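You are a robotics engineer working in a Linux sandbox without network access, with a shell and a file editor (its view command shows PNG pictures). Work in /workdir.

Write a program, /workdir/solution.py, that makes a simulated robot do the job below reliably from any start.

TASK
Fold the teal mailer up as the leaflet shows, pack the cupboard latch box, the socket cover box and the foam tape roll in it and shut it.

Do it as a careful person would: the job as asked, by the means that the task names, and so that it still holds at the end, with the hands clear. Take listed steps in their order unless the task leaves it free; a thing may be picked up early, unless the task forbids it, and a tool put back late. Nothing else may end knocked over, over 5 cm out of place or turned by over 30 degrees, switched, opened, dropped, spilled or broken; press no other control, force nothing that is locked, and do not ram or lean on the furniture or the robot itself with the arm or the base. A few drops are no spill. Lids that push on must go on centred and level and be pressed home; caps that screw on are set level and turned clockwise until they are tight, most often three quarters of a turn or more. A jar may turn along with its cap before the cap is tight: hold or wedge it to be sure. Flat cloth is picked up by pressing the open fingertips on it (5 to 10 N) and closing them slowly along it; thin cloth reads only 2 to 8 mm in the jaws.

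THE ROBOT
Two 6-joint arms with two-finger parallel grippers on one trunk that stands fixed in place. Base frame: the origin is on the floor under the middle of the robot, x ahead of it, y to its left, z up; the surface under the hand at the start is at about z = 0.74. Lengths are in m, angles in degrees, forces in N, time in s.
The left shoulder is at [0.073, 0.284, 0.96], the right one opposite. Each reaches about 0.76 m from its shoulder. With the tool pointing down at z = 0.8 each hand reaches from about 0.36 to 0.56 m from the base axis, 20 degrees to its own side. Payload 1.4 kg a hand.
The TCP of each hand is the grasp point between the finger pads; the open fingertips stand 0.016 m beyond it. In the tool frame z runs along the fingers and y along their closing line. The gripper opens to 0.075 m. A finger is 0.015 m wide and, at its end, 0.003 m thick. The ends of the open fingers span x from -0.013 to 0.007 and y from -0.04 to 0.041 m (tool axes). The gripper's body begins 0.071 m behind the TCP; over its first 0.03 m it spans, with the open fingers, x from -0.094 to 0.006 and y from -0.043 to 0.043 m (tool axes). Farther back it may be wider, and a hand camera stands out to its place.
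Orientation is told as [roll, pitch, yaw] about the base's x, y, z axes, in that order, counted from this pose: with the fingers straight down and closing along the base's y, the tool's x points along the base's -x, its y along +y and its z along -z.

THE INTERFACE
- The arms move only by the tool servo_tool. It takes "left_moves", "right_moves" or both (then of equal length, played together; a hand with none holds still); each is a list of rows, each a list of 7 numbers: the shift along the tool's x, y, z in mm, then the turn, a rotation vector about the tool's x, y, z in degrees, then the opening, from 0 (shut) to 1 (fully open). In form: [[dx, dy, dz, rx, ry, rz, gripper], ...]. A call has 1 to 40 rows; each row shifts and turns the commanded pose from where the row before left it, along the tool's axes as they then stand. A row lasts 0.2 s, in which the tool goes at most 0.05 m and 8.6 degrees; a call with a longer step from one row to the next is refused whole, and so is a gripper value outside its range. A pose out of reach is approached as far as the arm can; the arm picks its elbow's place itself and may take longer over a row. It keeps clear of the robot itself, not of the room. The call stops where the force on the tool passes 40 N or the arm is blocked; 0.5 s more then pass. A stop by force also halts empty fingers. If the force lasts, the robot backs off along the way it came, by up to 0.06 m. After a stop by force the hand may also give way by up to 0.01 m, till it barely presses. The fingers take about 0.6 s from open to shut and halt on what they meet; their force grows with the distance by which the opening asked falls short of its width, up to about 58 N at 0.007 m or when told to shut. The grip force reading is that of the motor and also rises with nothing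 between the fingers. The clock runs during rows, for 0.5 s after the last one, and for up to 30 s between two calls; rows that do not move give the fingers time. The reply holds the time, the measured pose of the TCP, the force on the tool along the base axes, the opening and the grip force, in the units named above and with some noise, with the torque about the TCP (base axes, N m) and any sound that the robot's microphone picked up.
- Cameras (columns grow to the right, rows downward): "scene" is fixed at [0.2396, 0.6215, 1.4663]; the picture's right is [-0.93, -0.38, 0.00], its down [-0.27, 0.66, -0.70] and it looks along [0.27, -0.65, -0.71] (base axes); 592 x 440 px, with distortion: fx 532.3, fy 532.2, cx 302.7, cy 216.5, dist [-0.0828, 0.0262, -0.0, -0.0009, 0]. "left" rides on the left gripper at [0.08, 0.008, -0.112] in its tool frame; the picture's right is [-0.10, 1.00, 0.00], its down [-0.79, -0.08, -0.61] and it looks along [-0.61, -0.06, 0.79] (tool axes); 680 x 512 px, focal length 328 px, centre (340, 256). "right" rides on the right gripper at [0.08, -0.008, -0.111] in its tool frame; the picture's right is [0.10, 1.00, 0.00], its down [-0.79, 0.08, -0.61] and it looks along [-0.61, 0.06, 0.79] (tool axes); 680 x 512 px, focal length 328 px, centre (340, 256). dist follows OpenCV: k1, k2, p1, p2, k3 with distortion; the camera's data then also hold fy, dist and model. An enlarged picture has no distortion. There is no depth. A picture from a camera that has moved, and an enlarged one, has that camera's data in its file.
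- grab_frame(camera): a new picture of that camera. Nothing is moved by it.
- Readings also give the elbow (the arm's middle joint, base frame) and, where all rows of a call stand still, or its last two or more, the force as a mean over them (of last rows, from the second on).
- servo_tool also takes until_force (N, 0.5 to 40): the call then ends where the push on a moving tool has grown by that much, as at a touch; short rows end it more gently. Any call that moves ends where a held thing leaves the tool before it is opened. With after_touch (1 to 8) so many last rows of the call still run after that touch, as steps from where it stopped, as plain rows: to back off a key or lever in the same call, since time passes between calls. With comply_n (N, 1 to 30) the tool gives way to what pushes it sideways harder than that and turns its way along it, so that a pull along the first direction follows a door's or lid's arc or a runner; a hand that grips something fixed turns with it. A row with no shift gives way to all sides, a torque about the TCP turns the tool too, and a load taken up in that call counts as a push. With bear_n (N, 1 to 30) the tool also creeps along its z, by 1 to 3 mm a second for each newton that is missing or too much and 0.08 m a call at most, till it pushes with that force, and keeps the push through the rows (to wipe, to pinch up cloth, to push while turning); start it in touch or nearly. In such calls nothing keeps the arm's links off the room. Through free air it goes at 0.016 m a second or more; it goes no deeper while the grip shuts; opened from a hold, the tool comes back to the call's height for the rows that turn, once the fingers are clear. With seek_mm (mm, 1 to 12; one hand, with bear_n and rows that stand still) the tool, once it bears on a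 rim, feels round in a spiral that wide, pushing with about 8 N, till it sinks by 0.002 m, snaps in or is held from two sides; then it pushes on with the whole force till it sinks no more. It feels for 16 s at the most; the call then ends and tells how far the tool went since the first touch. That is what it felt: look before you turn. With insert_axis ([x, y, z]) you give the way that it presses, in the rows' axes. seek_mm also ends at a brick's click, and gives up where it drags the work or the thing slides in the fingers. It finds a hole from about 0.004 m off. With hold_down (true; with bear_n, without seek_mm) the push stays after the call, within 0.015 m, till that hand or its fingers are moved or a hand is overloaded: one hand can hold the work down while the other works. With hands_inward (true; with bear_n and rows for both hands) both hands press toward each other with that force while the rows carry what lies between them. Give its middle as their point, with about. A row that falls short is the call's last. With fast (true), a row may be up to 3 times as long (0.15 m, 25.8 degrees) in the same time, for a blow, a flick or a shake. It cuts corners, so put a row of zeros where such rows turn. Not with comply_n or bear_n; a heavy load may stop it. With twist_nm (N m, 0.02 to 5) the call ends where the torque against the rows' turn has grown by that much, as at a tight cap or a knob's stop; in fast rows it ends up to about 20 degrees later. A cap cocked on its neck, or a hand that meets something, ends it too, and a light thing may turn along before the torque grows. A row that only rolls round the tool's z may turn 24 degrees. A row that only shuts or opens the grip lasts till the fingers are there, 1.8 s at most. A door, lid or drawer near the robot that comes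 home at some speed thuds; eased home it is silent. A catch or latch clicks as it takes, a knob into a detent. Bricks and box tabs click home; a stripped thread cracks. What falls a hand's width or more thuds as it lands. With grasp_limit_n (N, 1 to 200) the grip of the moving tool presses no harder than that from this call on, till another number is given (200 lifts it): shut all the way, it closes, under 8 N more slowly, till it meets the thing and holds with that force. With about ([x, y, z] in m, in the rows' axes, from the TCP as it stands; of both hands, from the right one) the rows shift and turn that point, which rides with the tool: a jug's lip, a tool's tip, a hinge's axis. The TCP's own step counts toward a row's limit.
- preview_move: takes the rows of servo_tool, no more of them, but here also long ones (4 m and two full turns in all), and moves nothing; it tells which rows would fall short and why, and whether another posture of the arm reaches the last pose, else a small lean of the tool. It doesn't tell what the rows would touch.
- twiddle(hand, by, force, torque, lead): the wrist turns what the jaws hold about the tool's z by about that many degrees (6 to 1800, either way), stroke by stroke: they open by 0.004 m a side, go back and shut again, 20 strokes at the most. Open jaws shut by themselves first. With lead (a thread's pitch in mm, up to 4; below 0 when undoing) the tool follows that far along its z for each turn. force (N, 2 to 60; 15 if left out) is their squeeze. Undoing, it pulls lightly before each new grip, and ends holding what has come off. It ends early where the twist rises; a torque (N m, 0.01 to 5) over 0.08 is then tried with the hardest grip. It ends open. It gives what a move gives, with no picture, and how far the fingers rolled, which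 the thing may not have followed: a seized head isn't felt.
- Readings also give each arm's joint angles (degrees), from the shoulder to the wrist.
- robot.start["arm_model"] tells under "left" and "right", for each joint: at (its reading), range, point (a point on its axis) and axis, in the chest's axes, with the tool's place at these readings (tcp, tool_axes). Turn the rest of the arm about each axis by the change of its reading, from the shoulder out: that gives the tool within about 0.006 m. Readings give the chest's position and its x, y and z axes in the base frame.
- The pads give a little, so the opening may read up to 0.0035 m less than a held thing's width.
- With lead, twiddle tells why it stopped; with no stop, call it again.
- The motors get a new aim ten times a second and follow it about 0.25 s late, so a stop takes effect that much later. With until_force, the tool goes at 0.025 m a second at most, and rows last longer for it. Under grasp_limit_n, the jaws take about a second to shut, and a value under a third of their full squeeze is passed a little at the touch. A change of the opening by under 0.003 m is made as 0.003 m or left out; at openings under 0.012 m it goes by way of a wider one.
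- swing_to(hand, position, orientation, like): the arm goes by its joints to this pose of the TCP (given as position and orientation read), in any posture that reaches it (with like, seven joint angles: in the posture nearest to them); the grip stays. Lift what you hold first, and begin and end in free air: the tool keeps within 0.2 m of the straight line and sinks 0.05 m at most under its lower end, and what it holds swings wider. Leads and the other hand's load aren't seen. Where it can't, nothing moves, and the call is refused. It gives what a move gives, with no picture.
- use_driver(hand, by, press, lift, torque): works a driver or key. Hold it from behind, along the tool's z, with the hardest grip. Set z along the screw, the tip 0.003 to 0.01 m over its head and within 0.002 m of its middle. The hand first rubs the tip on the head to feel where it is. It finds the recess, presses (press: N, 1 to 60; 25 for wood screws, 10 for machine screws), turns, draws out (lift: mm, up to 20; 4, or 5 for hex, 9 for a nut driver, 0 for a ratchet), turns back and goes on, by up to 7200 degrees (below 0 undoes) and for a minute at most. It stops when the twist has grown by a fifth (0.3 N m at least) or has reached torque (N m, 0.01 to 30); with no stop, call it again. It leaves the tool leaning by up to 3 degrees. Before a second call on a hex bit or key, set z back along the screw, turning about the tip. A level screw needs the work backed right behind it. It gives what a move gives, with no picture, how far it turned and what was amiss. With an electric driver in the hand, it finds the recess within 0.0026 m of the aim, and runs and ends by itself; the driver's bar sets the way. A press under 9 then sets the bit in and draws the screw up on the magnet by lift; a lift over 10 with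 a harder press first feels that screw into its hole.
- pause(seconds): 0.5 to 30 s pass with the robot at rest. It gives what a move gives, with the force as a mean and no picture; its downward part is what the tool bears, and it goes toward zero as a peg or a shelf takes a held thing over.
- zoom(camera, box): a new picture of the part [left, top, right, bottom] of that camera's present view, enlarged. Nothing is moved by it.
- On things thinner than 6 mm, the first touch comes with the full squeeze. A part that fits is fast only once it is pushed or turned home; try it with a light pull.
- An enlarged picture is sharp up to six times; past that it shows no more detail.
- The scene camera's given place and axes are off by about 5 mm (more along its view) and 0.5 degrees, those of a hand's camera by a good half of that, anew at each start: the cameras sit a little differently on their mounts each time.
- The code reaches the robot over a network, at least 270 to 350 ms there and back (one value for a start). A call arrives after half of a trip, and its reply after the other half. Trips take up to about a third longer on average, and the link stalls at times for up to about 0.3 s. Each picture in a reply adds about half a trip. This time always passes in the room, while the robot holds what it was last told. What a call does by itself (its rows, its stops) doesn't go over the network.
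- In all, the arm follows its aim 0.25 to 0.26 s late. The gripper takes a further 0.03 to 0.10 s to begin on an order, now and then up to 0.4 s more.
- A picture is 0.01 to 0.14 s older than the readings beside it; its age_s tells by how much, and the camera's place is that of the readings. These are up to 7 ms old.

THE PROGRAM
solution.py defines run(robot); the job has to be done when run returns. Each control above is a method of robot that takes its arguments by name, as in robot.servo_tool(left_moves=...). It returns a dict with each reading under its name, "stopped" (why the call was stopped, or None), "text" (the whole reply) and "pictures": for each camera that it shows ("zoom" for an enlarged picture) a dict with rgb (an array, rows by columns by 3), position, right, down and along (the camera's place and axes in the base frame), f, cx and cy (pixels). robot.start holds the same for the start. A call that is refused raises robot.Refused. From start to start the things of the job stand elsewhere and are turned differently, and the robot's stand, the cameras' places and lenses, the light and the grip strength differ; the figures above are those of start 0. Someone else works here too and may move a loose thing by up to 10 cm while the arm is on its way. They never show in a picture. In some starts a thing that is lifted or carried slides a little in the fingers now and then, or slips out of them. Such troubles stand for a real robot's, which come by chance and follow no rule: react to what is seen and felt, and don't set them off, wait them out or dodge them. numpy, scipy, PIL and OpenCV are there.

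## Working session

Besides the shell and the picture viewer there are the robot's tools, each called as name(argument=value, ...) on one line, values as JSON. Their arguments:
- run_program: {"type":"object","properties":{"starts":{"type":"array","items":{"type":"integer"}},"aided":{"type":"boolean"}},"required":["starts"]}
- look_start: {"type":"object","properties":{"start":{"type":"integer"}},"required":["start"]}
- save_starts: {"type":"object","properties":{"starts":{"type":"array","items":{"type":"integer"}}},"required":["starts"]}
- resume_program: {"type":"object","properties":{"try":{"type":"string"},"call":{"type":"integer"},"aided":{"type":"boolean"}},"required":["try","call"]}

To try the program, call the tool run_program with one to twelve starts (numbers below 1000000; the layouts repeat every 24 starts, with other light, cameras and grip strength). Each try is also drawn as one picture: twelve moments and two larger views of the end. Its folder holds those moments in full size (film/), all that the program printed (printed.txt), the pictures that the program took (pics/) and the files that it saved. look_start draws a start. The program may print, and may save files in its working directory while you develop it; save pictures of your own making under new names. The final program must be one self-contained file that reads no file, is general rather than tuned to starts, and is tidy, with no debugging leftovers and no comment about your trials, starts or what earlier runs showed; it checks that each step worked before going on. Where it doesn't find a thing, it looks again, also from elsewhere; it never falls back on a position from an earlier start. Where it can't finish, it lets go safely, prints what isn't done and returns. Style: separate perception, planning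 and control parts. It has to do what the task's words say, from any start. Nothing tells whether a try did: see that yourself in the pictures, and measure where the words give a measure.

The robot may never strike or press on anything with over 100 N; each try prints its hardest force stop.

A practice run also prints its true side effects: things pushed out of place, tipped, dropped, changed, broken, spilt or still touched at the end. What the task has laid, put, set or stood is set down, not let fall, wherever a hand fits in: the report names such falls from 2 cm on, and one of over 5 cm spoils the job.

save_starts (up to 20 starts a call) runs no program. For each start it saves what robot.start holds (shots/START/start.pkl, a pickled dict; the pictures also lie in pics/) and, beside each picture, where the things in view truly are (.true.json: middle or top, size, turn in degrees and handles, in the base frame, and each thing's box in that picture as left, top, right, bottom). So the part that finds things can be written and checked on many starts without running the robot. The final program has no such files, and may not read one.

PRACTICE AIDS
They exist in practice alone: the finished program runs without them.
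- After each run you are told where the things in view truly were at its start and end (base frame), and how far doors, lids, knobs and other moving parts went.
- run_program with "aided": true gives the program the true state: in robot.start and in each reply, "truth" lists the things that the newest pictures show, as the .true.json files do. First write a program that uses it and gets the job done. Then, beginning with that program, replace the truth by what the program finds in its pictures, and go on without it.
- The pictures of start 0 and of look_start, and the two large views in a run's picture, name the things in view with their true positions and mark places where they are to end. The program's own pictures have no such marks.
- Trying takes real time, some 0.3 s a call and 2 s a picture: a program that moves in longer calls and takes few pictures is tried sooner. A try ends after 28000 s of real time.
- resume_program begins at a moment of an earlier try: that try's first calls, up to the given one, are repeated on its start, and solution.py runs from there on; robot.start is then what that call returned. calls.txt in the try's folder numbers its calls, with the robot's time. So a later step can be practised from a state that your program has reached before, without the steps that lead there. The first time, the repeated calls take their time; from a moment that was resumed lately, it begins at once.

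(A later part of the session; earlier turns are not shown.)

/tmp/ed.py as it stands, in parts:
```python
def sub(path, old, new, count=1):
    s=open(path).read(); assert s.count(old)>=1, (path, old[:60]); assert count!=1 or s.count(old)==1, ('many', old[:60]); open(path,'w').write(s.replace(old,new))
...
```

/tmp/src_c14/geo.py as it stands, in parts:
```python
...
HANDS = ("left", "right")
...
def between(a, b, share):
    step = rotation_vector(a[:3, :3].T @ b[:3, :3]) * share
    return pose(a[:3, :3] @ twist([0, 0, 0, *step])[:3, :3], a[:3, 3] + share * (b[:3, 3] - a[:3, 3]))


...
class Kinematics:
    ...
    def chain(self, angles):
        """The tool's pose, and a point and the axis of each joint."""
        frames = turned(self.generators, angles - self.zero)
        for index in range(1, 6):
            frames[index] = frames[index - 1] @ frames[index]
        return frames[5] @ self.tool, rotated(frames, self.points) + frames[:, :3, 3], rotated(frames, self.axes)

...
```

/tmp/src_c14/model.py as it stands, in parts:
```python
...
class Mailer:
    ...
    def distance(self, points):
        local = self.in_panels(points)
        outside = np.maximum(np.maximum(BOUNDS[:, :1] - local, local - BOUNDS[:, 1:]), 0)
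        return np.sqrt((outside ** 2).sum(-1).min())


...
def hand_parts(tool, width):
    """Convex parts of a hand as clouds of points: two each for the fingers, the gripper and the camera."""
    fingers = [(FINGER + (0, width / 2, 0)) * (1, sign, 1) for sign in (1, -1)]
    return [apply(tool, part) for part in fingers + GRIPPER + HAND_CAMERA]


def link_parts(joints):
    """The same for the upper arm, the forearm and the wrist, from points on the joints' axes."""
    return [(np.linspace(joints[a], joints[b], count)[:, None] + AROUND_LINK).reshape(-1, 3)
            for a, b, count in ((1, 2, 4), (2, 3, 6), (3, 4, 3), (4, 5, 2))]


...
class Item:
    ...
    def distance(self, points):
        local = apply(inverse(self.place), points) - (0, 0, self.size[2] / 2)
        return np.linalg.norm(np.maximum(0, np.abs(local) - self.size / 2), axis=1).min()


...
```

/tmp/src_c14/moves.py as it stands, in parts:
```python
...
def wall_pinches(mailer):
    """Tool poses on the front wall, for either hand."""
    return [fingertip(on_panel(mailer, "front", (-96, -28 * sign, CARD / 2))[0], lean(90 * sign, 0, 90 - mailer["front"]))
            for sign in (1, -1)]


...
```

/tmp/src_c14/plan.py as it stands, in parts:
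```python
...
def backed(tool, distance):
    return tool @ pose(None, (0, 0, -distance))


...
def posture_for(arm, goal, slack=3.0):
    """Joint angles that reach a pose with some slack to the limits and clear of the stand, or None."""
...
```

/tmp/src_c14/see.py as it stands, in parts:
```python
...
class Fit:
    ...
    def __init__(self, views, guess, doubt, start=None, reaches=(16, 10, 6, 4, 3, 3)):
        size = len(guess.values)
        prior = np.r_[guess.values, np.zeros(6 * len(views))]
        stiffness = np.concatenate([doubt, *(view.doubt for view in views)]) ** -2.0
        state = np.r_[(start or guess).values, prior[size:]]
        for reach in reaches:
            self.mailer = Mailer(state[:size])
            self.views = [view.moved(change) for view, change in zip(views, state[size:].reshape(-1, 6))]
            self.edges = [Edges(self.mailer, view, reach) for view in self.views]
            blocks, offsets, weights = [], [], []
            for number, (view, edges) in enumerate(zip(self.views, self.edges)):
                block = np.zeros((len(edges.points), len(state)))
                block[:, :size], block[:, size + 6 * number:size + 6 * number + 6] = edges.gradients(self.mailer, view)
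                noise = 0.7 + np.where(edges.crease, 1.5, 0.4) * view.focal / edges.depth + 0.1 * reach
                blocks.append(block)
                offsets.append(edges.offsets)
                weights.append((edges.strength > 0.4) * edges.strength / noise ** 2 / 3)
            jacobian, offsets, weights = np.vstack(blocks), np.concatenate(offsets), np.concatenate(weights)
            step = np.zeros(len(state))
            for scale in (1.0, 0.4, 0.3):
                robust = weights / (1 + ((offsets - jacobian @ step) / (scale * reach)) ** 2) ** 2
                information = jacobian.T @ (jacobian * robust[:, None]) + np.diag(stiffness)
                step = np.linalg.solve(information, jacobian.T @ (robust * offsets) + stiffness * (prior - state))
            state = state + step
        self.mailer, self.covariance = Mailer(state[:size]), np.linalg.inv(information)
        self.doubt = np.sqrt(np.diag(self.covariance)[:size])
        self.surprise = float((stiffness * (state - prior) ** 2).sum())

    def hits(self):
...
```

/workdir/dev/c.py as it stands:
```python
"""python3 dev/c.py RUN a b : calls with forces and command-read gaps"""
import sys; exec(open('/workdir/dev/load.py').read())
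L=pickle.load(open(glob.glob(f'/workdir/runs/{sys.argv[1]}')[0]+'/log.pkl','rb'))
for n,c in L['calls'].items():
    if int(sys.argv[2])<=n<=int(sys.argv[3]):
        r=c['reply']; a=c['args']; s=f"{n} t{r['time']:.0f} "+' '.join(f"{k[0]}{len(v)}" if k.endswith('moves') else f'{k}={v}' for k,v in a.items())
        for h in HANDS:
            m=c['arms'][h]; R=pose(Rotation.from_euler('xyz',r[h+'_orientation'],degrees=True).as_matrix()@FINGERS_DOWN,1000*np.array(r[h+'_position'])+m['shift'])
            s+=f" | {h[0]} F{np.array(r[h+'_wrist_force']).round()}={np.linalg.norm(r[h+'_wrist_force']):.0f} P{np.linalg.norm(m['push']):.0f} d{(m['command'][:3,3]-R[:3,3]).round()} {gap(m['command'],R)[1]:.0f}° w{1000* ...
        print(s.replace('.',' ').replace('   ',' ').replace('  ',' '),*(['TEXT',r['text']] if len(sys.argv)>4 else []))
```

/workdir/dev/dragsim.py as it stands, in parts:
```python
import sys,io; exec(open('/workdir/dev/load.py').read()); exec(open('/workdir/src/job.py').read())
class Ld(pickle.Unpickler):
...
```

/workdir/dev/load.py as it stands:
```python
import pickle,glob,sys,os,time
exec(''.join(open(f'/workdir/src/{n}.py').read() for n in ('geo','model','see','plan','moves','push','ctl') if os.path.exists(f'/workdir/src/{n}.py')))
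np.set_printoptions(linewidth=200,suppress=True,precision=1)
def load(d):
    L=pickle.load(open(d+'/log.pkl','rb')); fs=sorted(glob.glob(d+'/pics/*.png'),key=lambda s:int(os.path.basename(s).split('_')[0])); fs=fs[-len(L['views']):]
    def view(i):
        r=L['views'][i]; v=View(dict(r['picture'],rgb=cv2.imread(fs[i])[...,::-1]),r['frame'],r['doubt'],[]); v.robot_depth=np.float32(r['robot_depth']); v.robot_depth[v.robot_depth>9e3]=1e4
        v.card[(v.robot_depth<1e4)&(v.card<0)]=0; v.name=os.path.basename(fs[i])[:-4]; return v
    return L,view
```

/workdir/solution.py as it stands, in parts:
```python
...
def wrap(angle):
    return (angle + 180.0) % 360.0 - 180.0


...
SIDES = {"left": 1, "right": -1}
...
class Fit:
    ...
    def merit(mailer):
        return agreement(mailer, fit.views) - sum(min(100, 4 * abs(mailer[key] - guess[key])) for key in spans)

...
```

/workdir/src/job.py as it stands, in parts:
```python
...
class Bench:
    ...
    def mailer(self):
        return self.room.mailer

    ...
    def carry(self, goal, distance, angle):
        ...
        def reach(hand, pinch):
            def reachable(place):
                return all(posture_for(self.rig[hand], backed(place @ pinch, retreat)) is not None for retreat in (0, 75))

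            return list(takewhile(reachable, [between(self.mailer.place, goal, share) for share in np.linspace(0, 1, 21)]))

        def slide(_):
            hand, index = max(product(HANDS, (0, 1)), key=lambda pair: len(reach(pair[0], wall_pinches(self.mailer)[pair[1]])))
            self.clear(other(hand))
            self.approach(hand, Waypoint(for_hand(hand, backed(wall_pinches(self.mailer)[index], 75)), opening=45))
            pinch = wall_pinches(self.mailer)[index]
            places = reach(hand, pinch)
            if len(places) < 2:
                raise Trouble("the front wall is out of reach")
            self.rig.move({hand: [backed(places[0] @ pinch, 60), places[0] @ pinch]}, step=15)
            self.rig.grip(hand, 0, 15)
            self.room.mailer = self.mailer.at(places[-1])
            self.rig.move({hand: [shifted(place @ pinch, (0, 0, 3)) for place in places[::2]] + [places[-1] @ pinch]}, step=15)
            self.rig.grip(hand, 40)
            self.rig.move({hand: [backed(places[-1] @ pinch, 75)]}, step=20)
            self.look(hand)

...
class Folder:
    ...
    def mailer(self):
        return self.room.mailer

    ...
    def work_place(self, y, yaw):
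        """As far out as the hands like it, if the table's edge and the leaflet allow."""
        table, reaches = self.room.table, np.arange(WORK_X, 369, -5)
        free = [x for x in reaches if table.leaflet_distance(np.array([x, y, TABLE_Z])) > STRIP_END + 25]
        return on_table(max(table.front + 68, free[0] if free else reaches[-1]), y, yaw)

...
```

```bash
cd /workdir; for d in runs/07[3-6]_start*; do [ -f $d/log.txt ] && { echo -n "$d: "; awk '/== 7 turn/{f=1;print prev} /CK 8/{f=0} /look#/{prev=$0} f' $d/log.txt | grep -v "== 7" | head -5 | cut -c1-75 | sed 's/look#[0-9]* n[0-9]*//; s/  */ /g' | tr '\n' '|'; echo; }; done
```

```text
runs/073_start44: 
runs/075_start52: 
runs/075_start56: 
runs/075_start57: 
runs/075_start60: 
runs/075_start62: 
runs/075_start65: 
runs/076_start26: 447 r3 0.7s [425. -6. 91.] back=85 front=88 ERR LBE=8 LFE=12|462 r1 0.0s [423. -6. 91.] ERR LFE=12 LBE=5 RFE=12|468 grip right 2.6|476 r2 0.1s [409. -3. 18.] ERR LFE=11|488 l2 0.1s [410. -4. 18.] ERR LFE=4|
runs/076_start72: 447 r3 1.4s [407. -25. 92.] back=86 front=87 ERR LBE=10 RBE=1|462 r2 0.1s [406. -26. 92.] ERR LFE=8 RFE=9 RBE=10|469 grip right 2.6|477 r2 0.1s [405. -4. 23.] ERR LFE=8 RFE=9|489 l1 0.0s [403. -2. 23.] ERR LFE=8 RFE=9 RBE=10|
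runs/076_start75: 460 l3 0.6s [422. 7. -93.] back=85 front=86 ERR RBE=10 RFE=5|473 l1 0.0s [419. 4. -93.] ERR RFE=5 flap=4 LFE=7 RBE=7 LBE|479 grip left 2.4|487 l2 0.1s [410. 1. -19.] ERR RBE=6|496 l1 0.1s [408. 3. -19.] |
runs/076_start76: 499 l3 0.5s [406. 24. -93.] back=85 front=87 ERR RBE=8 LBE=7 |514 l1 0.0s [405. 20. -93.] ERR RFE=5 LFE=8 RBE=5|522 grip left 2.6|530 l2 0.1s [406. 4. -19.] |539 l2 0.1s [406. 4. -19.] |
runs/076_start79: 411 l3 0.7s [406. 21. -91.] back=85 front=86 ERR RBE=8 LBE=7 |425 l1 0.1s [405. 18. -93.] ERR RFE=7 flap=4 LFE=6 RBE=5|432 grip left 2.5|439 l2 0.1s [410. 3. -23.] ERR RBE=5|448 l2 0.1s [408. 3. -22.] |
runs/076_start83: 484 l3 0.6s [395. 32. -88.] back=85 front=88 ERR RFE=11 LBE=8|505 lag 301 r at [-53. -28. 118.] short by [ 9. -11. 2.]|506 anchor 302 r False [13.3 3. ] -> [8.5 2.3] False|533 TROUBLE 314 the mailer is not to be made out|540 l3 0.4s [355. -34. -58.] ERR RFE=11|
runs/076_start86: 450 l3 0.7s [408. 30. -93.] back=84 front=88 ERR RBE=5 RFE=6 |465 l1 0.0s [404. 28. -94.] ERR RFE=6 LFE=12|472 grip left 2.6|480 l2 0.1s [408. 3. -19.] |489 l1 0.1s [411. 6. -19.] |
runs/076_start87: 472 r3 0.7s [408. -24. 93.] back=84 front=88 ERR RBE=5 LFE=11|486 r1 0.0s [404. -23. 93.] ERR LFE=11 RFE=10|493 grip right 2.5|501 r2 0.1s [406. -7. 19.] ERR LFE=11 RFE=10|512 l3 0.1s [406. -10. 19.] ERR LFE=11|
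runs/076_start89: 439 l3 0.7s [392. 11. -98.] back=85 front=88 ERR RBE=8 RFE=11|457 lag 295 r at [-52. -28. 118.] short by [ 7. -1. -7.]|458 anchor 296 r False [9.5 1.8] -> [9.4 1.9] False|458 r3 1.6s [363. 31. -83.] ERR lid=-6 flap=-8 back=-38 LFE=|466 lag 303 r at [-55. -28. 43.] short by [ 18. -3. -26.]|
runs/076_start91: 603 l3 0.7s [402. 22. -93.] back=83 front=86 ERR RFE=8 LFE=6|618 l1 0.0s [402. 24. -93.] ERR RFE=8 LFE=6|625 grip left 2.7|633 l2 0.1s [408. 6. -24.] ERR RFE=8 LFE=6|642 l1 0.0s [406. 7. -24.] ERR LFE=6 RFE=8|
runs/076_start92: 424 r3 0.7s [411. -26. 91.] back=85 front=88 ERR LBE=9 LFE=8 |439 r1 0.0s [410. -23. 91.] ERR LFE=8 RFE=11 LBE=6|445 grip right 2.3|454 r2 0.1s [407. -5. 18.] ERR LFE=8 RFE=11|466 l2 0.1s [406. -4. 18.] ERR RFE=11|
runs/076_start95: 540 r3 0.5s [408. -23. 92.] back=84 front=87 ERR LBE=7 LFE=8 |554 r1 0.0s [405. -19. 92.] ERR LFE=8 RFE=6 LBE=6|561 grip right 2.8|569 r2 0.1s [406. -3. 19.] ERR LBE=5|581 l2 0.1s [404. -7. 18.] |
```

```bash
cd /workdir; cat dev/wrap.py; cat dev/e1.py; cat dev/mock.py | head -80
```

```text
# ---- dev wrapper
import pickle, base64, time, traceback, zlib, io
np.set_printoptions(linewidth=200, suppress=True, precision=1)
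MOCK = globals().get('MOCK', False); FALLBACK = False; LOOKS = []; VIEWS = []; LINES = []; CALLS = {}; PEEK = (); JOB = None
def say(*a, loud=False):
    line = f"{ROBOT.last['time']:.0f} " + ' '.join(map(str, a)); LINES.append(line)
    if loud or MOCK: print(line)
class Proxy:
    def __init__(self, robot, n=0): self._r = robot; self.n = n; self.start = robot.start; self.Refused = robot.Refused; self.last = robot.start; self.truth = {t['name']: t for t in robot.start.get('truth', [])}; self.fresh = {}
    def __getattr__(self, k):
        f = getattr(self._r, k)
        def g(**a):
            r = f(**a); self.n += 1; self.last = r if 'time' in r else self.last
            if not MOCK and k in ('servo_tool', 'pause', 'swing_to'): CALLS[self.n] = dict(args=a, reply={x: y for x, y in r.items() if x not in ('pictures', 'truth')}, arms=JOB and {h: dict(command=m.command, aim=m.aim, push=m.push, posture=m.posture, shift=m.shift) for h, m in JOB.rig.arms.items()})
            if k in ('grab_frame', 'zoom', 'preview_move', 'pause') and 'heard' in r.get('text', ''): say('  HEARD in', k, self.n, [l for l in r['text'].splitlines() if 'heard' in l], loud=True)
            if k in ('grab_frame', 'zoom'):
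                T = {t['name']: t for t in r.get('truth', [])}; self.truth.update(T); self.fresh.update(T)
            elif k == 'preview_move' and 'short' in r['text']: say('  preview', self.n, r['text'][:150])
            elif k in ('servo_tool', 'swing_to'):
                extra = [l for l in r.get('text', '').split('\n') if l and not l.startswith(('left_', 'right_', 'left joints', 'right joints', 'chest', 'time', 'stops so far'))]
                if extra: say('  ~', self.n, ' | '.join(extra)[:200])
            return r
        return g
_vinit = View.__init__
def vinit(self, picture, frame, doubt, parts):
    _vinit(self, picture, frame, doubt, parts); self.id = len(VIEWS)
    VIEWS.append(dict(picture={k: v for k, v in picture.items() if k != 'rgb'}, frame=frame, doubt=doubt, robot_depth=np.float16(self.robot_depth), time=ROBOT.last['time'], n=ROBOT.n))
View.__init__ = vinit
NAMES = {'front wall': 'front', 'back wall': 'back', 'lid': 'lid', 'tuck flap': 'flap'}
def short(n): n = n.replace('teal mailer ', ''); return NAMES.get(n, n.replace(' wall top', ' top').replace(' wall', '').replace(' lid wing', ' wing'))
def abbr(n): return n if ' ' not in n else ''.join(w[0] for w in n.split()).upper()
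def true_values(T):
    out = {short(n): t['now'] for n, t in T.items() if 'now' in t and n.startswith('teal')}; m = T.get('teal mailer')
    if m:
        yaw = m['yaw'] + 90; ax = [np.degrees(np.arctan2(t['axis'][1], t['axis'][0])) + d for n, d in (('left outer wall', 0), ('right outer wall', 180), ('front wall', -90), ('back wall', 90)) for t in [T.get('teal mailer ' + n)] if t]
        out.update(x=m['centre'][0] * 1000, y=m['centre'][1] * 1000, yaw=yaw + np.sum([wrap(a - yaw) for a in ax if abs(wrap(a - yaw)) < 2]) / (1 + len(ax)))
    return out
def fmt(d, p=0): return ' '.join(f'{abbr(k)}={v:.{p}f}' for k, v in d.items())
_look = Bench.look; _Trouble = Trouble.__init__
NT = [0]
class Enough(Exception): pass
def tinit(self, *a):
    _Trouble(self, *a); soft = isinstance(self, OutOfReach) or 'left the tool' in a[0]; NT[0] += 0.3 if soft else 1
    say('TROUBLE', ROBOT.n, a[0].split(';')[0].split(' (the')[0][:90], loud=not soft or MOCK)
    if NT[0] > 6 or ROBOT.last['time'] > 1650: raise Enough()
Trouble.__init__ = tinit
_more = Bench.more_views
def more(self, hand):
    for i, v in enumerate(_more(self, hand)):
        if i == 5 and FALLBACK and ROBOT.fresh: return
        yield v
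Bench.more_views = more
def look(self, hand, least=2):
    if MOCK: self.spans = {}; return SNAP(self, hand)
    ROBOT.fresh = {}; rec = dict(step=STEP, first=len(VIEWS), guess=self.mailer.values, doubt=self.doubt(), spans=dict(self.spans), least=least, hand=hand); ok = True; t0 = time.process_time()
    try: _look(self, hand, least)
    except Trouble:
        ok = False
        if not (FALLBACK and ROBOT.fresh): raise
    finally:
        T = true_values(ROBOT.fresh); rec.update(last=len(VIEWS), estimate=self.mailer.values, ok=ok, truth=T, cpu=time.process_time() - t0); LOOKS.append(rec)
    err = {k: self.mailer[k] - v if k in 'xy' else wrap(self.mailer[k] - v) for k, v in T.items()}
    bad = {k: e for k, e in err.items() if abs(e) > {'x': 4, 'y': 4, 'yaw': 2}.get(k, 4)}
    say(f"look#{len(LOOKS)-1} n{ROBOT.n} {hand[0]}{rec['last']-rec['first']} {rec['cpu']:.1f}s", self.mailer.values[:3].round(), fmt({k: T.get(k, self.mailer[k]) for k in rec['spans']}), *(['ERR', fmt(bad)] if bad else []))
    if FALLBACK and T and (not ok or any(abs(e) > {'x': 8, 'y': 8, 'yaw': 4}.get(k, 7) for k, e in err.items())):
        say('  fallback', loud=False); self.room.mailer = self.mailer.but({k: v for k, v in T.items() if not ok or k in bad}); self.spans = {}
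Bench.look = look
_sight = Handler.sight
def sight(self, item, hand, radius=150.0):
    if MOCK: return True
    ROBOT.fresh = {}; ok = _sight(self, item, hand, radius); t = ROBOT.fresh.get(item.name)
    say('sight', f'v{len(VIEWS)-1}', item.name[:6], ok, item.place[:2, 3].round(), round(heading(item.place)), *(['err', (item.place[:2, 3] - np.array(t['centre'][:2]) * 1000).round(), 0 if item.round else round((heading(item.place) - t['yaw'] + 90) % 180 - 90), 'z', t['centre'][2]] if t else []))
    return ok
Handler.sight = sight
def peek(cam, label='', keys=None):
    ROBOT.fresh = {}; JOB.rig.view(cam, (apply(JOB.rig.room.mailer.place, (20, 0, 60)), 200)) if cam == 'scene' else JOB.rig.view(cam); T = true_values(ROBOT.fresh)
    say(f'  peek v{len(VIEWS)-1}', label, fmt({k: T[k] for k in keys if k in T}, 1) if keys else fmt({k: v for k, v in T.items() if abs(v) > 1.5}))
_grip = Rig.grip
def grip(self, hand, opening, limit=200):
    w = _grip(self, hand, opening, limit)
    if opening == 0 and not MOCK: say('  grip', hand, round(w, 1))
    if PEEK and STEP in PEEK and not MOCK: peek(hand)
    return w
Rig.grip = grip
_anchor = Rig.anchor
def anchor(self, hand):
    a = self[hand]; g = np.round(gap(a.command, a.read), 1); f = a.adrift; _anchor(self, hand); say('  anchor', ROBOT.n, hand[0], f, g, '->', np.round(gap(a.command, a.read), 1), a.adrift)
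Rig.anchor = anchor
_move = Rig.move
def move(self, paths, *a, **k):
    _move(self, paths, *a, **k)
    for h in paths:
        lag = self[h].lag
        if np.linalg.norm(lag) > 9 and not MOCK and self.room.mailer:
            I = inverse(self.room.mailer.place); say('  lag', ROBOT.n, h[0], 'at', apply(I @ self[h].aim, (0, 0, TIP)).round(), 'short by', (I[:3, :3] @ lag).round())
Rig.move = move
class Saver(pickle.Pickler):
    def persistent_id(self, o): return 'ROBOT' if isinstance(o, Proxy) else o.__name__ if isinstance(o, type) and o.__module__ == Job.__module__ and globals().get(o.__name__) is o else None
class Loader(pickle.Unpickler):
    def persistent_load(self, k): return globals()[k]
def checkpoint(job, name):
    if MOCK: return
    job.rig.wait(0.5); b = io.BytesIO(); Saver(b).dump(job)
    pickle.dump(dict(job=b.getvalue(), n=ROBOT.n, time=ROBOT.last['time'], lp=ROBOT.last['left_position'], next=name), open(f'ck_{name}.pkl', 'wb')); say('CK', name, ROBOT.n)
def begin(robot):
    global ROBOT
    if not CKPT: ROBOT = Proxy(robot); return Job(ROBOT), 0
    ck = min(pickle.loads(zlib.decompress(base64.b64decode(CKPT))), key=lambda c: abs(c['time'] - robot.start['time']) + 100 * np.abs(np.array(c['lp']) - robot.start['left_position']).sum())
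    ROBOT = Proxy(robot, ck['n']); job = Loader(io.BytesIO(ck['job'])).load(); job.rig.take(robot.start)
    for a in job.rig.arms.values(): vars(a).setdefault('contact', np.array(FINGERTIPS))
    vars(job.rig.room).setdefault('items', job.handler.items)
    return job, ck['next']
def steps(robot, last=99, before=None, after=None):
    global STEP, JOB
    job, first = begin(robot); JOB = job
    if MOCK: first = PREPARE(job, first)
    try:
        for STEP, (what, step) in list(enumerate(job.steps()))[first:last + 1]:
            say('==', STEP, what)
            if before: before(job, STEP)
            job.attempt(step); checkpoint(job, STEP + 1)
            if STEP == 0 and 'teal mailer' in ROBOT.truth: T = true_values(ROBOT.truth); say('blank err', [round(float(wrap(job.rig.room.mailer[k] - T[k])), 1) for k in ('x', 'y', 'yaw')])
        if after: after(job)
        say('DONE', loud=True)
    except Exception as e: say('FAILED in', STEP, '' if isinstance(e, (Trouble, Enough)) else traceback.format_exc()[-700:], loud=True)
    if not MOCK:
        open('log.txt', 'w').write('\n'.join(LINES) + '\n'); pickle.dump(dict(calls=CALLS, views=VIEWS, looks=LOOKS, truth=ROBOT.truth), open('log.pkl', 'wb'))
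_play = Bench.play
def play(self, paths, *a, **k):
    h = list(paths)[0]
    _play(self, paths, *a, **k)
    if MOCK: return
    label = f'n{ROBOT.n} w={self.rig[h].width:.1f}/{self.rig[h].opening:.0f} P={np.linalg.norm(self.rig[h].push):.0f} tip={apply(inverse(self.mailer.place) @ self.rig[h].tool, FINGERTIPS).round()}'
    if STEP in (9, 10) and paths[h][-1].contact == PALM_EDGE:
        if self.rig.clicks < 2: peek(h, label, [f'{h} {p}' for p in ('outer', 'top', 'inner', 'front ear', 'back ear')] + ['front', 'back'])
Bench.play = play
def run(robot):
    steps(robot)
"""offline check of solution.py with a kinematic robot: python3 dev/mock.py START... | ck RUNPREFIX k"""
import sys,pickle,json,os,glob,numpy as np,cv2,types,zlib,base64
M=types.ModuleType('sol'); sys.modules['sol']=M; G=M.__dict__; G['MOCK']=True; exec(compile(open('solution.py').read(),'solution.py','exec'),G); globals().update({k:v for k,v in G.items() if not k.startswith('__')})
EDGE=[170,290,330,240,220,280,220,190,200,210,210,220,330,140,160,190,170,170,300,220,210,220,220,270]
QUIET='-q' in sys.argv; args=[a for a in sys.argv[1:] if a!='-q']
class Mock:
    class Refused(Exception): pass
    def __init__(s,st):
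        s.st=st; s.start=pickle.load(open(f'shots/{st}/start.pkl','rb')); t=json.load(open(f'shots/{st}/pics/000_scene.true.json')); s.T={x['name']:x for x in (t if isinstance(t,list) else t['things'])}; s.t=0; s.w={h:75 for h in HANDS}; s.first=dict(s.start)
    def reply(s,text=''):
        r={'stopped':None,'text':text,'time':round(s.t,1)}
        for h in HANDS:
            a=G['JOB'].rig[h]; T=shifted(a.kinematics.forward(a.posture),-a.shift)
            r[h+'_position']=T[:3,3]/1000; r[h+'_orientation']=Rotation.from_matrix(T[:3,:3]@FINGERS_DOWN).as_euler('xyz',degrees=True); r[h+'_joint angles']=np.insert(a.posture,2,0); r[h+'_width']=(49 if G['STEP'] in(2,11) and a.opening==0 else a.opening)/1000
        return r
    def preview_move(s,**k): assert all(len(m)<=40 for m in k.values()); s.t+=.4; return {'text':'ok'}
    def swing_to(s,**k): s.t+=1; return s.reply()
    def pause(s,seconds): s.t+=seconds; return s.reply()
    def servo_tool(s,left_moves=None,right_moves=None,**k):
        R={h:m for h,m in(('left',left_moves),('right',right_moves)) if m}; n=len(next(iter(R.values()))); s.t+=n*.2+.9; text=''
        for h,m in R.items():
            if any(np.linalg.norm(r[:3])>50 or np.linalg.norm(r[3:6])>8.6 for r in m): print('   !!! ROW TOO LONG',h,G['STEP'])
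            a=G['JOB'].rig[h]
            if G['STEP'] in(9,10) and a.contact[2]<-70 and a.push[2]<-10 and G['JOB'].rig.clicks<2: text='heard: click, click'
        return s.reply(text)
_row=Arm.aim_at; low={}
def row(a,goal,push,opening,c):
    r=_row(a,goal,push,opening,c); job=G['JOB']; o=job.rig[other(a.hand)]; q=a.posture+a.offsets; T,J,_=a.kinematics.chain(q); To,Jo,_=o.kinematics.chain(o.posture+o.offsets)
    P=np.vstack(hand_parts(T,opening)+link_parts(J)[1:]); Q=np.vstack(hand_parts(To,o.opening)+link_parts(Jo)[1:]); m=np.minimum(a.posture-a.kinematics.limits[:,0],a.kinematics.limits[:,1]-a.posture)
    B=np.vstack(hand_parts(T,opening)[2:]); items=[i.distance(P) for i in job.handler.items if i.place is not None and G['STEP'] not in(2,11) and i.place[2,3]<741]
    for k,v,lim in (('arms',cKDTree(Q).query(P)[0].min(),15),(f'J{m.argmin()+1}',m.min(),3),('elbow',q[2],25),('miss',-gap(T,goal)[0],-2),('stand',np.maximum(P[:,0]-165,P[:,2]-900).min(),0),('body',B[:,2].min()-740,8),('item',min(items+[99]),12)):
        if v<lim: key=(G['STEP'],a.hand[0],k); low[key]=min(low.get(key,99),round(v))
    return r
Arm.aim_at=row
def prepare(job,first):
    if first: return first
    m=G['ROBOT']._r; t=m.T['teal mailer']; room=job.rig.room; room.mailer=Mailer([t['centre'][0]*1000,t['centre'][1]*1000,t['yaw']+90]); p=m.first['pictures']['scene']
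    room.table=Table([View(p,camera_frame(p),(1,1),[q for a in job.rig.arms.values() for q in a.parts()])],room.mailer); room.table.front=EDGE[m.st]+8; room.table.left=max(room.table.left,490); room.table.right=min(room.table.right,-490)
    for i in job.handler.items: t=m.T[i.name]; i.place=on_table(t['centre'][0]*1000,t['centre'][1]*1000,t['yaw'])
    G['STEP']=0; job.rig.rest(); return 2
def snap(bench,hand):
    if bench.mailer['back']==4: bench.room.mailer=bench.mailer.but({'back':4.1})
G['PREPARE']=prepare; G['SNAP']=snap
if QUIET: G['say']=lambda *a,loud=False: print('  ',G['ROBOT'].last['time'],*a) if loud else None
if args[0]=='ck':
    for f in sorted(glob.glob(f'runs/{args[1]}*/ck_{args[2]}.pkl')):
        c=pickle.load(open(f,'rb')); G['CKPT']=base64.b64encode(zlib.compress(pickle.dumps([c]))); m=Mock(0); job=G['Loader']; G['ROBOT']=None; G['JOB']=G['Loader'](G['io'].BytesIO(c['job'])).load(); G['STEP']=0; m.t=c['time']; m.start=m.reply(); low.clear(); print(f); G['run'](m); print(low)
else:
    for st in map(int,args): low.clear(); G['CKPT']=''; print('start',st); G['run'](Mock(st)); print('  ',' '.join(f'{k[0]}{k[1]}:{k[2]}={v}' for k,v in low.items()))
```

```bash
cd /workdir; cat > dev/ck.py <<'EOF'
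"""helper: exec(open('dev/ck.py').read()); job=ckload('076_start83',7)"""
import pickle,io,glob,sys,time
exec(''.join(open(f'/workdir/src/{n}.py').read() for n in ('geo','model','see','plan','moves','push','ctl','job')))
np.set_printoptions(linewidth=200,suppress=True,precision=1)
class Loader(pickle.Unpickler):
    def persistent_load(self,k): return None if k=='ROBOT' else globals()[k]
def ckload(run,k):
    c=pickle.load(open(f'/workdir/runs/{run}/ck_{k}.pkl','rb')); return Loader(io.BytesIO(c['job'])).load()
EOF
cat > /tmp/t.py <<'EOF'
exec(open('/workdir/dev/ck.py').read())
for f in sorted(glob.glob('/workdir/runs/076*/ck_7.pkl')):
    run=f.split('/')[-2]; job=ckload(run,7); b=job.bench; m=b.mailer
    goal=job.folder.work_place(0,0)
    out=[]
    for hand,i in product(HANDS,(0,1)):
        pinch=wall_pinches(m)[i]
        ok=[all(posture_for(job.rig[hand],backed(p@pinch,r)) is not None for r in (0,75)) for p in [between(m.place,goal,s) for s in np.linspace(0,1,21)]]
        a=posture_for(job.rig[hand],backed(m.place@pinch,75))
        if a is not None:
            T,J,_=job.rig[hand].kinematics.chain(a); d=m.distance(np.vstack(hand_parts(T,45)[2:]+link_parts(J)[1:]))
        else: d=-1
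        out.append(f"{hand[0]}{i}:{len(list(takewhile(bool,ok)))}/{d:.0f}")
    print(run,m.values[:3].round(),goal[:2,3],out)
EOF
python3 /tmp/t.py
```

```text
076_start26 [425.  -6.  91.] [405.   0.] ['l0:0/-1', 'l1:0/-1', 'r0:0/-1', 'r1:17/78']
076_start72 [407. -25.  92.] [405.   0.] ['l0:0/-1', 'l1:0/-1', 'r0:0/-1', 'r1:16/85']
076_start75 [422.   7. -93.] [405.   0.] ['l0:17/84', 'l1:0/-1', 'r0:0/-1', 'r1:0/-1']
076_start76 [406.  24. -93.] [405.   0.] ['l0:17/81', 'l1:0/-1', 'r0:0/-1', 'r1:0/-1']
076_start79 [406.  21. -91.] [405.   0.] ['l0:16/93', 'l1:0/-1', 'r0:0/-1', 'r1:0/-1']
076_start83 [395.  32. -88.] [405.   0.] ['l0:16/80', 'l1:0/-1', 'r0:21/73', 'r1:0/-1']
076_start86 [408.  30. -93.] [405.   0.] ['l0:17/82', 'l1:0/-1', 'r0:0/-1', 'r1:0/-1']
076_start87 [408. -24.  93.] [405.   0.] ['l0:0/-1', 'l1:0/-1', 'r0:0/-1', 'r1:17/78']
076_start89 [392.  11. -98.] [370.   0.] ['l0:16/78', 'l1:0/-1', 'r0:21/76', 'r1:0/-1']
076_start91 [402.  22. -93.] [405.   0.] ['l0:16/93', 'l1:0/-1', 'r0:0/-1', 'r1:0/-1']
076_start92 [411. -26.  91.] [405.   0.] ['l0:0/-1', 'l1:0/-1', 'r0:0/-1', 'r1:17/96']
076_start95 [408. -23.  92.] [405.   0.] ['l0:0/-1', 'l1:0/-1', 'r0:0/-1', 'r1:17/83']
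```

```bash
cd /workdir; python3 - <<'EOF'
from PIL import Image
ims=[Image.open(f).convert('RGB') for f in ['runs/076_start89/pics/294_zoom.png','runs/076_start83/pics/294_zoom.png']]
w=sum(i.width for i in ims); out=Image.new('RGB',(w,max(i.height for i in ims)))
x=0
for i in ims: out.paste(i.point(lambda v:int(255*(v/255)**0.75)),(x,0)); x+=i.width
out.thumbnail((1400,700)); out.save('dev/a.png')
EOF
python3 dev/c.py 076_start83 301 301 t | grep -i "right_"
```

```text
right_position: [0.3683, 0.1056, 0.8758]
right_orientation: [7.0, -3.2, 1.6]
right_wrist_force: [9.1, 11.8, 3.5]
right_torque: [-0.16, -0.19, 0.09]
right_width: 0.0451
right_grip_force: 2.7
right_joint angles: [48.3, 65.0, 0.0, 28.4, 79.2, 87.5, 46.7]
right_elbow: [0.2318, -0.1059, 1.0712]
```

View /workdir/dev/a.png

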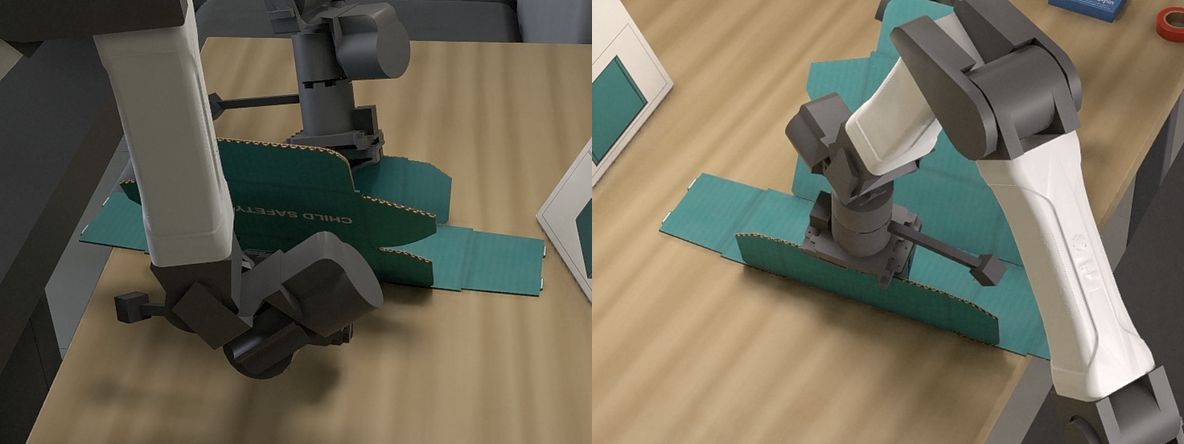

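```bash
cd /workdir; cp -r src /tmp/src_c15; cat /tmp/ed.py; python3 - <<'EOF'
exec(open('/tmp/ed.py').read())
sub('src/job.py','''        def slide(_):
            hand, index = max(product(HANDS, (0, 1)), key=lambda pair: len(reach(pair[0], wall_pinches(self.mailer)[pair[1]])))
''','''        def merit(choice):
            """The arm on the lid's side would have to reach over the lid."""
            hand, index = choice
            behind_lid = SIDES[hand] * wrap(self.mailer["yaw"]) > 40
            return len(reach(hand, wall_pinches(self.mailer)[index])) * (0.15 if behind_lid else 1)

        def slide(_):
            hand, index = max(product(HANDS, (0, 1)), key=merit)
''')
EOF
python3 dev/build.py final; cat > dev/lint.py <<'EOF'
import ast,re,collections
src=open('/workdir/solution.py').read(); tree=ast.parse(src)
names=collections.Counter(n.id for n in ast.walk(tree) if isinstance(n,ast.Name) and isinstance(n.ctx,ast.Load))
attrs=collections.Counter(n.attr for n in ast.walk(tree) if isinstance(n,ast.Attribute) and isinstance(n.ctx,ast.Load))
for n in tree.body:
    if isinstance(n,(ast.Import,ast.ImportFrom)):
        for a in n.names:
            if not names[(a.asname or a.name)]: print('unused import',a.name)
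    elif isinstance(n,(ast.FunctionDef,ast.ClassDef)):
        if not names[n.name]: print('unused',n.name)
    elif isinstance(n,ast.Assign):
        for t in ast.walk(n):
            if isinstance(t,ast.Name) and isinstance(t.ctx,ast.Store) and not names[t.id]: print('unused const',t.id)
for c in [n for n in tree.body if isinstance(n,ast.ClassDef)]:
    for f in c.body:
        if isinstance(f,ast.FunctionDef) and not f.name.startswith('__') and not attrs[f.name]: print('unused method',c.name,f.name)
for a in {n.attr for n in ast.walk(tree) if isinstance(n,ast.Attribute) and isinstance(n.ctx,ast.Store)}:
    if not attrs[a]: print('unused attr',a)
for f in [n for n in ast.walk(tree) if isinstance(n,ast.FunctionDef)]:
    loads={n.id for n in ast.walk(f) if isinstance(n,ast.Name) and isinstance(n.ctx,ast.Load)}
    for n in ast.walk(f):
        if isinstance(n,ast.Name) and isinstance(n.ctx,ast.Store) and n.id not in loads and n.id!='_': print('unused local',f.name,n.id)
    for a in f.args.args:
        if a.arg not in loads and a.arg not in('self','_'): print('unused arg',f.name,a.arg)
L=[len(l) for l in src.splitlines()]
print(len(L),'lines;',{k:sum(l>k for l in L) for k in (100,110,120,125,130,135,140)})
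EOF
python3 dev/lint.py
```

```text
def sub(path, old, new, count=1):
    s=open(path).read(); assert s.count(old)>=1, (path, old[:60]); assert count!=1 or s.count(old)==1, ('many', old[:60]); open(path,'w').write(s.replace(old,new))
def between(path, a, b, new):
    s=open(path).read(); i=s.index(a); j=s.index(b,i+len(a)) if b else len(s); open(path,'w').write(s[:i]+new+s[j:])
unused run
unused attr surprise
2624 lines; {100: 297, 110: 186, 120: 82, 125: 39, 130: 15, 135: 4, 140: 2}
```

```bash
cd /workdir; python3 - <<'EOF'
exec(open('/tmp/ed.py').read())
sub('src/see.py','''        self.surprise = float((stiffness * (state - prior) ** 2).sum())
''','')
EOF
python3 dev/build.py final; cp solution.py /tmp/before_fmt.py; python3 -c "import black" 2>&1; python3 -c "import yapf" 2>&1; for f in geo model see plan moves push ctl job; do awk -v f=$f 'length>120{print f":"NR": "$0}' src/$f.py; done
```

```text
Traceback (most recent call last):
  File "<string>", line 1, in <module>
    import black
ModuleNotFoundError: No module named 'black'
Traceback (most recent call last):
  File "<string>", line 1, in <module>
    import yapf
ModuleNotFoundError: No module named 'yapf'
model:122:     return np.stack(np.meshgrid(*(np.linspace(*spread) for spread in ranges), indexing="ij"), -1).reshape(-1, len(ranges))
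model:129: AROUND_LINK = 36 * np.array([unit(corner) for corner in lattice((-1, 1, 3), (-1, 1, 3), (-1, 1, 3)) if np.abs(corner).sum() % 2])
model:154:         unit_rim = np.c_[np.cos(angles), np.sin(angles)] if self.round else np.array([(1, 1), (-1, 1), (-1, -1), (1, -1)])
see:16:     return pose(orthonormal([picture["right"], picture["down"], picture["along"]]), 1000 * np.array(picture["position"]))
see:151:         index = np.flatnonzero(sharp & view.shows(pixels, depth) & (np.abs(heights) > 0.16 * np.linalg.norm(points - eye, axis=1)))
see:177:         return float((np.minimum(self.lengths, 2.5) * (self.strength - np.where(self.crease, 0.25, 0.5))).sum()) * Outline.SPACING
see:244:     place, _ = max((climb(score, start, (10, 10, 4)) for start in sorted(starts, key=score)[-3:]), key=lambda peak: peak[1])
see:258:         mailer = max((mailer.but({key: angle}) for angle in (mailer[key], guess[key], *np.linspace(*spans[key], 22))), key=merit)
see:311:             cv2.fillPoly(stencil, [np.int32(16 * ((outline @ turn("z", yaw)[:2, :2].T)[:, ::-1] / CELL + half))], 1, shift=4)
see:347:     doubt = np.concatenate([(30, 30, 3)] + [np.repeat((0.6, 3, 4, 6, 0.5) if name == "scene" else (0.6, 3, 4, 2.5, 0.25), 3)
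see:351:         errors = {name: (part[:6], part[6:9], twist(part[9:])) for name, part in zip(cameras, values[3:].reshape(-1, 15))}
see:434:         from_card = distances(chart_at(CHART, *np.moveaxis(apply(inverse(blank.place), plan_points(0))[..., :2], -1, 0)) >= 0)
see:444:         foreign = (woody < 0.45) & np.isfinite(plans).any(0) & (from_card > 12) & (x > 540) & (self.right + 50 < y) & (y < self.left - 50)
see:445:         self.leaflet = distances(foreign & (distances(cv2.morphologyEx(np.uint8(foreign), cv2.MORPH_OPEN, disc(45)) > 0) < 25))
see:449:         return np.minimum(points[..., 0] - self.front, np.minimum(self.left - points[..., 1], points[..., 1] - self.right))
plan:100:         yield from sorted([spread([start, *a, *b, *c, end]) for a in leaving for b in middles for c in arriving][1:], key=len)
plan:147:         for pitch, skew, roll, shift in lattice((0, 36, 5), (-20, 20, 5), (-6, 6, 3), (0, 18, 2)) if loose else [(0, 0, 0, 0)]:
plan:149:                 tool = fingertip((-shift, 0, GRASP_HEIGHT + abs(roll) / 2 + pitch / 12), turn("z", skew) @ lean(0, roll, pitch))
plan:162:         if all(thing.distance(hand[hand[:, 2] > TABLE_Z + 10]) > 6 for thing in others) and can_grasp(arm, place @ grasp):
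plan:170:     for x, y, yaw in sorted(spots, key=lambda spot: max(485 - spot[1], (spot[1] - 485) / 5) + 0.15 * abs(spot[0] - 380) + 40 * abs(cos_sin(spot[2])[1])):
plan:173:         if (room.table.margin(hull).min() > 22 and all(thing.distance(hull) > (20 if thing is room.mailer else 45) for thing in others)
moves:34:         return self.at(hinge + radius * cos, radius * sin, squeeze * cos + onward * sin, squeeze * sin - onward * cos + down)
moves:44:     return [Waypoint(shifted(over, (0, 62, 25)), opening=0), Waypoint(over), Waypoint(near), Waypoint(on), Waypoint(on, (0, -3, -20))]
moves:57:             [pad.at(137, 0, 0, 5), pad.at(126, 0, 0, 5), pad.at(124, 0, 8, 5), pad.at(121, 0, 16, 5), pad.at(121, 0, 16)]
moves:82:             [pad.at(edge + 11, 0, 0, 5), pad.at(edge, 0, 0, 5), pad.at(edge - 1, 0, squeeze + 2, 5), pad.at(edge - 1, 0, squeeze)]
moves:84:             [pad.at(hinge + radius * cos + 10, radius * sin - 12), pad.at(edge + 24, radius * sin - 20), tip.at(edge + 24, 30)])
moves:96:     """The lid goes up by its flap, which bends the back wall so far that the fingers can get behind it: swing, way out."""
moves:98:     return ([tip.at(320, 30), tip.at(312, 7), tip.at(290, 7)] + [tip.arc(HALF_X, 224, angle, 1) for angle in range(5, 96, 10)],
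moves:103:     """At the end the lid comes to lie on the arm that holds the base, which takes the bend out of its crease: fold, way out."""
moves:117:             [[tip.arc(HALF_X, 58, angle, min(3.5, 0.07 * (angle - 60))) for angle in (70, 85, 100, 115, 128)] for tip in (this, that)],
moves:120:              [that.arc(HALF_X, *brace) for brace in ((52, 116, 2.5), (44, 100, 2), (36, 86, 2), (32, 78, 1.5), (32, 70, 0))]],
moves:121:             [[this.arc(HALF_X, 58, 130, 1)] + [this.arc(HALF_X, 58, angle) for angle in (110, 90, 70)] + [this.at(105, 45)],
moves:122:              [that.arc(HALF_X, 32, 70), that.arc(HALF_X, 44, 60)] + [that.arc(HALF_X, 58, 60)] * 2 + [that.at(105, 45)]]]
moves:127:     return [fingertip(on_panel(mailer, "front", (-96, -28 * sign, CARD / 2))[0], lean(90 * sign, 0, 90 - mailer["front"]))
moves:145:             [at(angle) for angle in (top - 20, top - 40, 85)] + [moved_by(at(70), (0, 30, 5)), moved_by(at(70), (0, 70, 25))])
moves:149:     """A nudge from behind, under the lid's wing, that stands the front or the back wall upright: way in, nudge, way out."""
moves:155:         return Waypoint(fingertip((sign * (HALF_X + off), y, height + lift), rotation), (-sign * push * 48 / height, 0, 0), 0)
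moves:157:     return [at(clear + 5, 150, 15), at(clear, 80)], [at(22, 80, push=1), at(7.5, 80, push=4)], [at(32, 80), at(37, 150, 15)]
moves:167:     """The jaws take the edge, which stands at a slope over the hinge, and swing the strip up taut: way in, swing, way out."""
moves:175:     return ([at(under + 7, 45, 180), at(under - 0.5, 45, 165), at(under, 45), at((under + taken) / 2, 45), at(taken, 12)],
moves:185:         return Waypoint(fingertip(point, turn("x", -tilt) @ lean(0, 0, angle / 6), -opening / 2), force * normal, opening)
moves:188:     return [at(first, 100, 0), at(first, force=0)] + [at(angle) for angle in (30, 40, 50, 60, 70, 80, 88) if angle > first]
moves:203:     return Waypoint(fingertip(point, rotation, -opening / 2), 130 / (radius + 7) * normal * (0, rolled < 100, 1), opening)
moves:231:     """A thing that is held squarely goes in from the side, clear of the lid, and down onto a level: way in, lowering."""
moves:256:     return lid_frame(mailer) @ about(FLAP_HINGE, "y", -mailer["flap"]) @ fingertip(FLAP_HINGE + (0, 58, 42), lean(90, -55))
moves:264:     return Waypoint(fingertip(point, lean(0, 0, 35), 0, np.interp(angle, (60, 130), (6, 3))), frame[:3, :3] @ (-cos, 0, -sin), 0)
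moves:280:             [at(angle, np.interp(angle, (0, 15, 100, 140), (0, 2.5, 2.5, 0))) for angle in (*range(0, 151, 15), 160, top)],
moves:285:     """One finger bends the flap inward with that force; the other lies on the lid's back unless the opening is given."""
moves:292:         opening = (apply(frame, FLAP_HINGE + (CARD / 2, 0, 0)) - point) @ frame[:3, 0] / (rotation[:, 1] @ frame[:3, 0]) + 2
moves:294:     return Waypoint(fingertip(point, rotation, -opening / 2 - np.interp(flap + lid - pitch, (80, 110), (3, 0)), 5), push, opening)
moves:307:             [at(lid, 62, 18) for lid in np.linspace(goal, after, 3)] + [at(after, 95, 22), moved_by(at(after, 150, 22), (0, 0, 25))])
moves:314:     return Waypoint(fingertip(apply(frame, (HALF_X + CARD / 2, -10, CARD / 2 + WALL + radius)), rotation, 32.5, 5), -frame[:3, 0], 65)
push:53:         self.open_ground = (table.margin(ground) > 20) & (ground[..., 0] > STAND_FRONT + 75) & (np.hypot(*ground.T[:2]).T > 285)
push:56:         self.risks = self.risk(centres, yaws, np.vstack([apply(item.place, item.hull) for item in items])[:, :2] @ (1, 1j))
push:70:             self.values = gaussian_filter(values.reshape(self.SHAPE), (0.45, 0.45, 0.7), mode=("nearest", "nearest", "wrap")).ravel()
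push:79:                 + np.maximum(0, max(self.table.front + 65, 300) - weight) ** 2 / 150 + np.maximum(0, 310 - centres.real) ** 2 / 800)
push:90:         return (np.abs(out - 360) < 120) & self.open_ground[plan_cells(spatial(fingers))] & (fingers.imag * SIDES[hand] > -130)
push:121:                 dragging = [Waypoint(tools[0], (0, 0, -DRAG_PRESS)), *map(Waypoint, tools, pushes), Waypoint(tools[-1], (0, 0, -DRAG_PRESS))]
push:131:         for choice in np.argsort(price + 1.5 * remaining * np.where(off_sideways(centres, yaws, self.table) < 0.8, 0.5, 1)):
push:134:                 path = (hand, finger) not in offered and self.within_reach(hand, finger) and self.path(hand, place, drags[choice])
ctl:39:         return lambda offsets, shift: shifted(self.kinematics.forward(angles + offsets), self.base_shift(offsets, shift)) @ self.camera
ctl:49:         self.command, self.aim, self.posture, self.push, self.adrift = self.read, self.tool, self.angles, np.zeros(3), True
ctl:78:         self.posture, self.aim, self.push, self.opening, self.contact = angles - self.offsets, goal, push, opening, contact
ctl:91:         now, then = (np.vstack(hand_parts(tool, self.opening)[:2])[:, 2].min() - TABLE_Z for tool in (self.aim, point.tool))
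ctl:143:         """Give the command on record as an absolute pose: the rows, which are all relative, then count from it again."""
ctl:156:         """The arms as they will be after these paths, played with a share of their pushes, and their commands on the way."""
ctl:169:         moves = {f"{hand}_moves": servo_rows(part[:-1:len(part) // 40 + 1] + part[-1:]) for hand, part in commands.items()}
ctl:199:         paths = {hand: [point if isinstance(point, Waypoint) else Waypoint(point) for point in path] for hand, path in paths.items()}
job:54:         for tool in (pose(lean(0, 0, 20), (440, 330, 950)), pose(lean(-70, 0, 10), (420, 250, 930)), pose(lean(0, 15, 5), (330, 400, 930))):
job:267:                 return all(posture_for(self.rig[hand], backed(place @ pinch, retreat)) is not None for retreat in (0, 75))
job:269:             return list(takewhile(reachable, [between(self.mailer.place, goal, share) for share in np.linspace(0, 1, 21)]))
job:288:             self.rig.move({hand: [shifted(place @ pinch, (0, 0, 3)) for place in places[::2]] + [places[-1] @ pinch]}, step=15)
job:293:         self.ensure("slide the mailer to its place", lambda: np.all(np.less(gap(self.mailer.place, goal), (distance, angle))),
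job:598:         bench.ensure(f"set the {wall} wall upright", lambda: wall in self.overfolded and self.mailer[wall] > 79, bend, tries=4)
job:711:         """The jaws squeeze and give way under the palm's pressure until the tabs find their slots; a last press levels the top."""
job:730:         bench, hand, rolled, outer, standing = self.bench, self.hand, self.rolled, self.mailer[self.outer], self.stands()
job:828:         bench.expect({"lid": (30, 88, 95), "flap": (40, 90, 110), "left wing": (40, 92, 110), "right wing": (40, 92, 110)})
job:835:         """The jaws keep the flap bent sharply inward while they bring the lid down, so that it passes the front wall."""
job:837:         bench.approach(hand, moved_by(astride_lid(self.mailer, self.mailer["lid"], self.mailer["flap"], 0, 60), (0, 0, 20)))
job:842:         path = [astride_lid(mailer, angle, 114, 5.5) for angle in (12, 20, 28, 34, 40, 45, 50, 54, 58, 62) if angle > lid]
job:844:         rear = apply(inverse(lid_frame(mailer, 62)) @ path[-1].tool, (0, path[-1].opening / 2, TIP))[2] - WALL - CARD / 2
job:878:         self.handler, self.folder, self.closer = Handler(self.bench, self.survey), Folder(self.bench), Closer(self.bench)
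```

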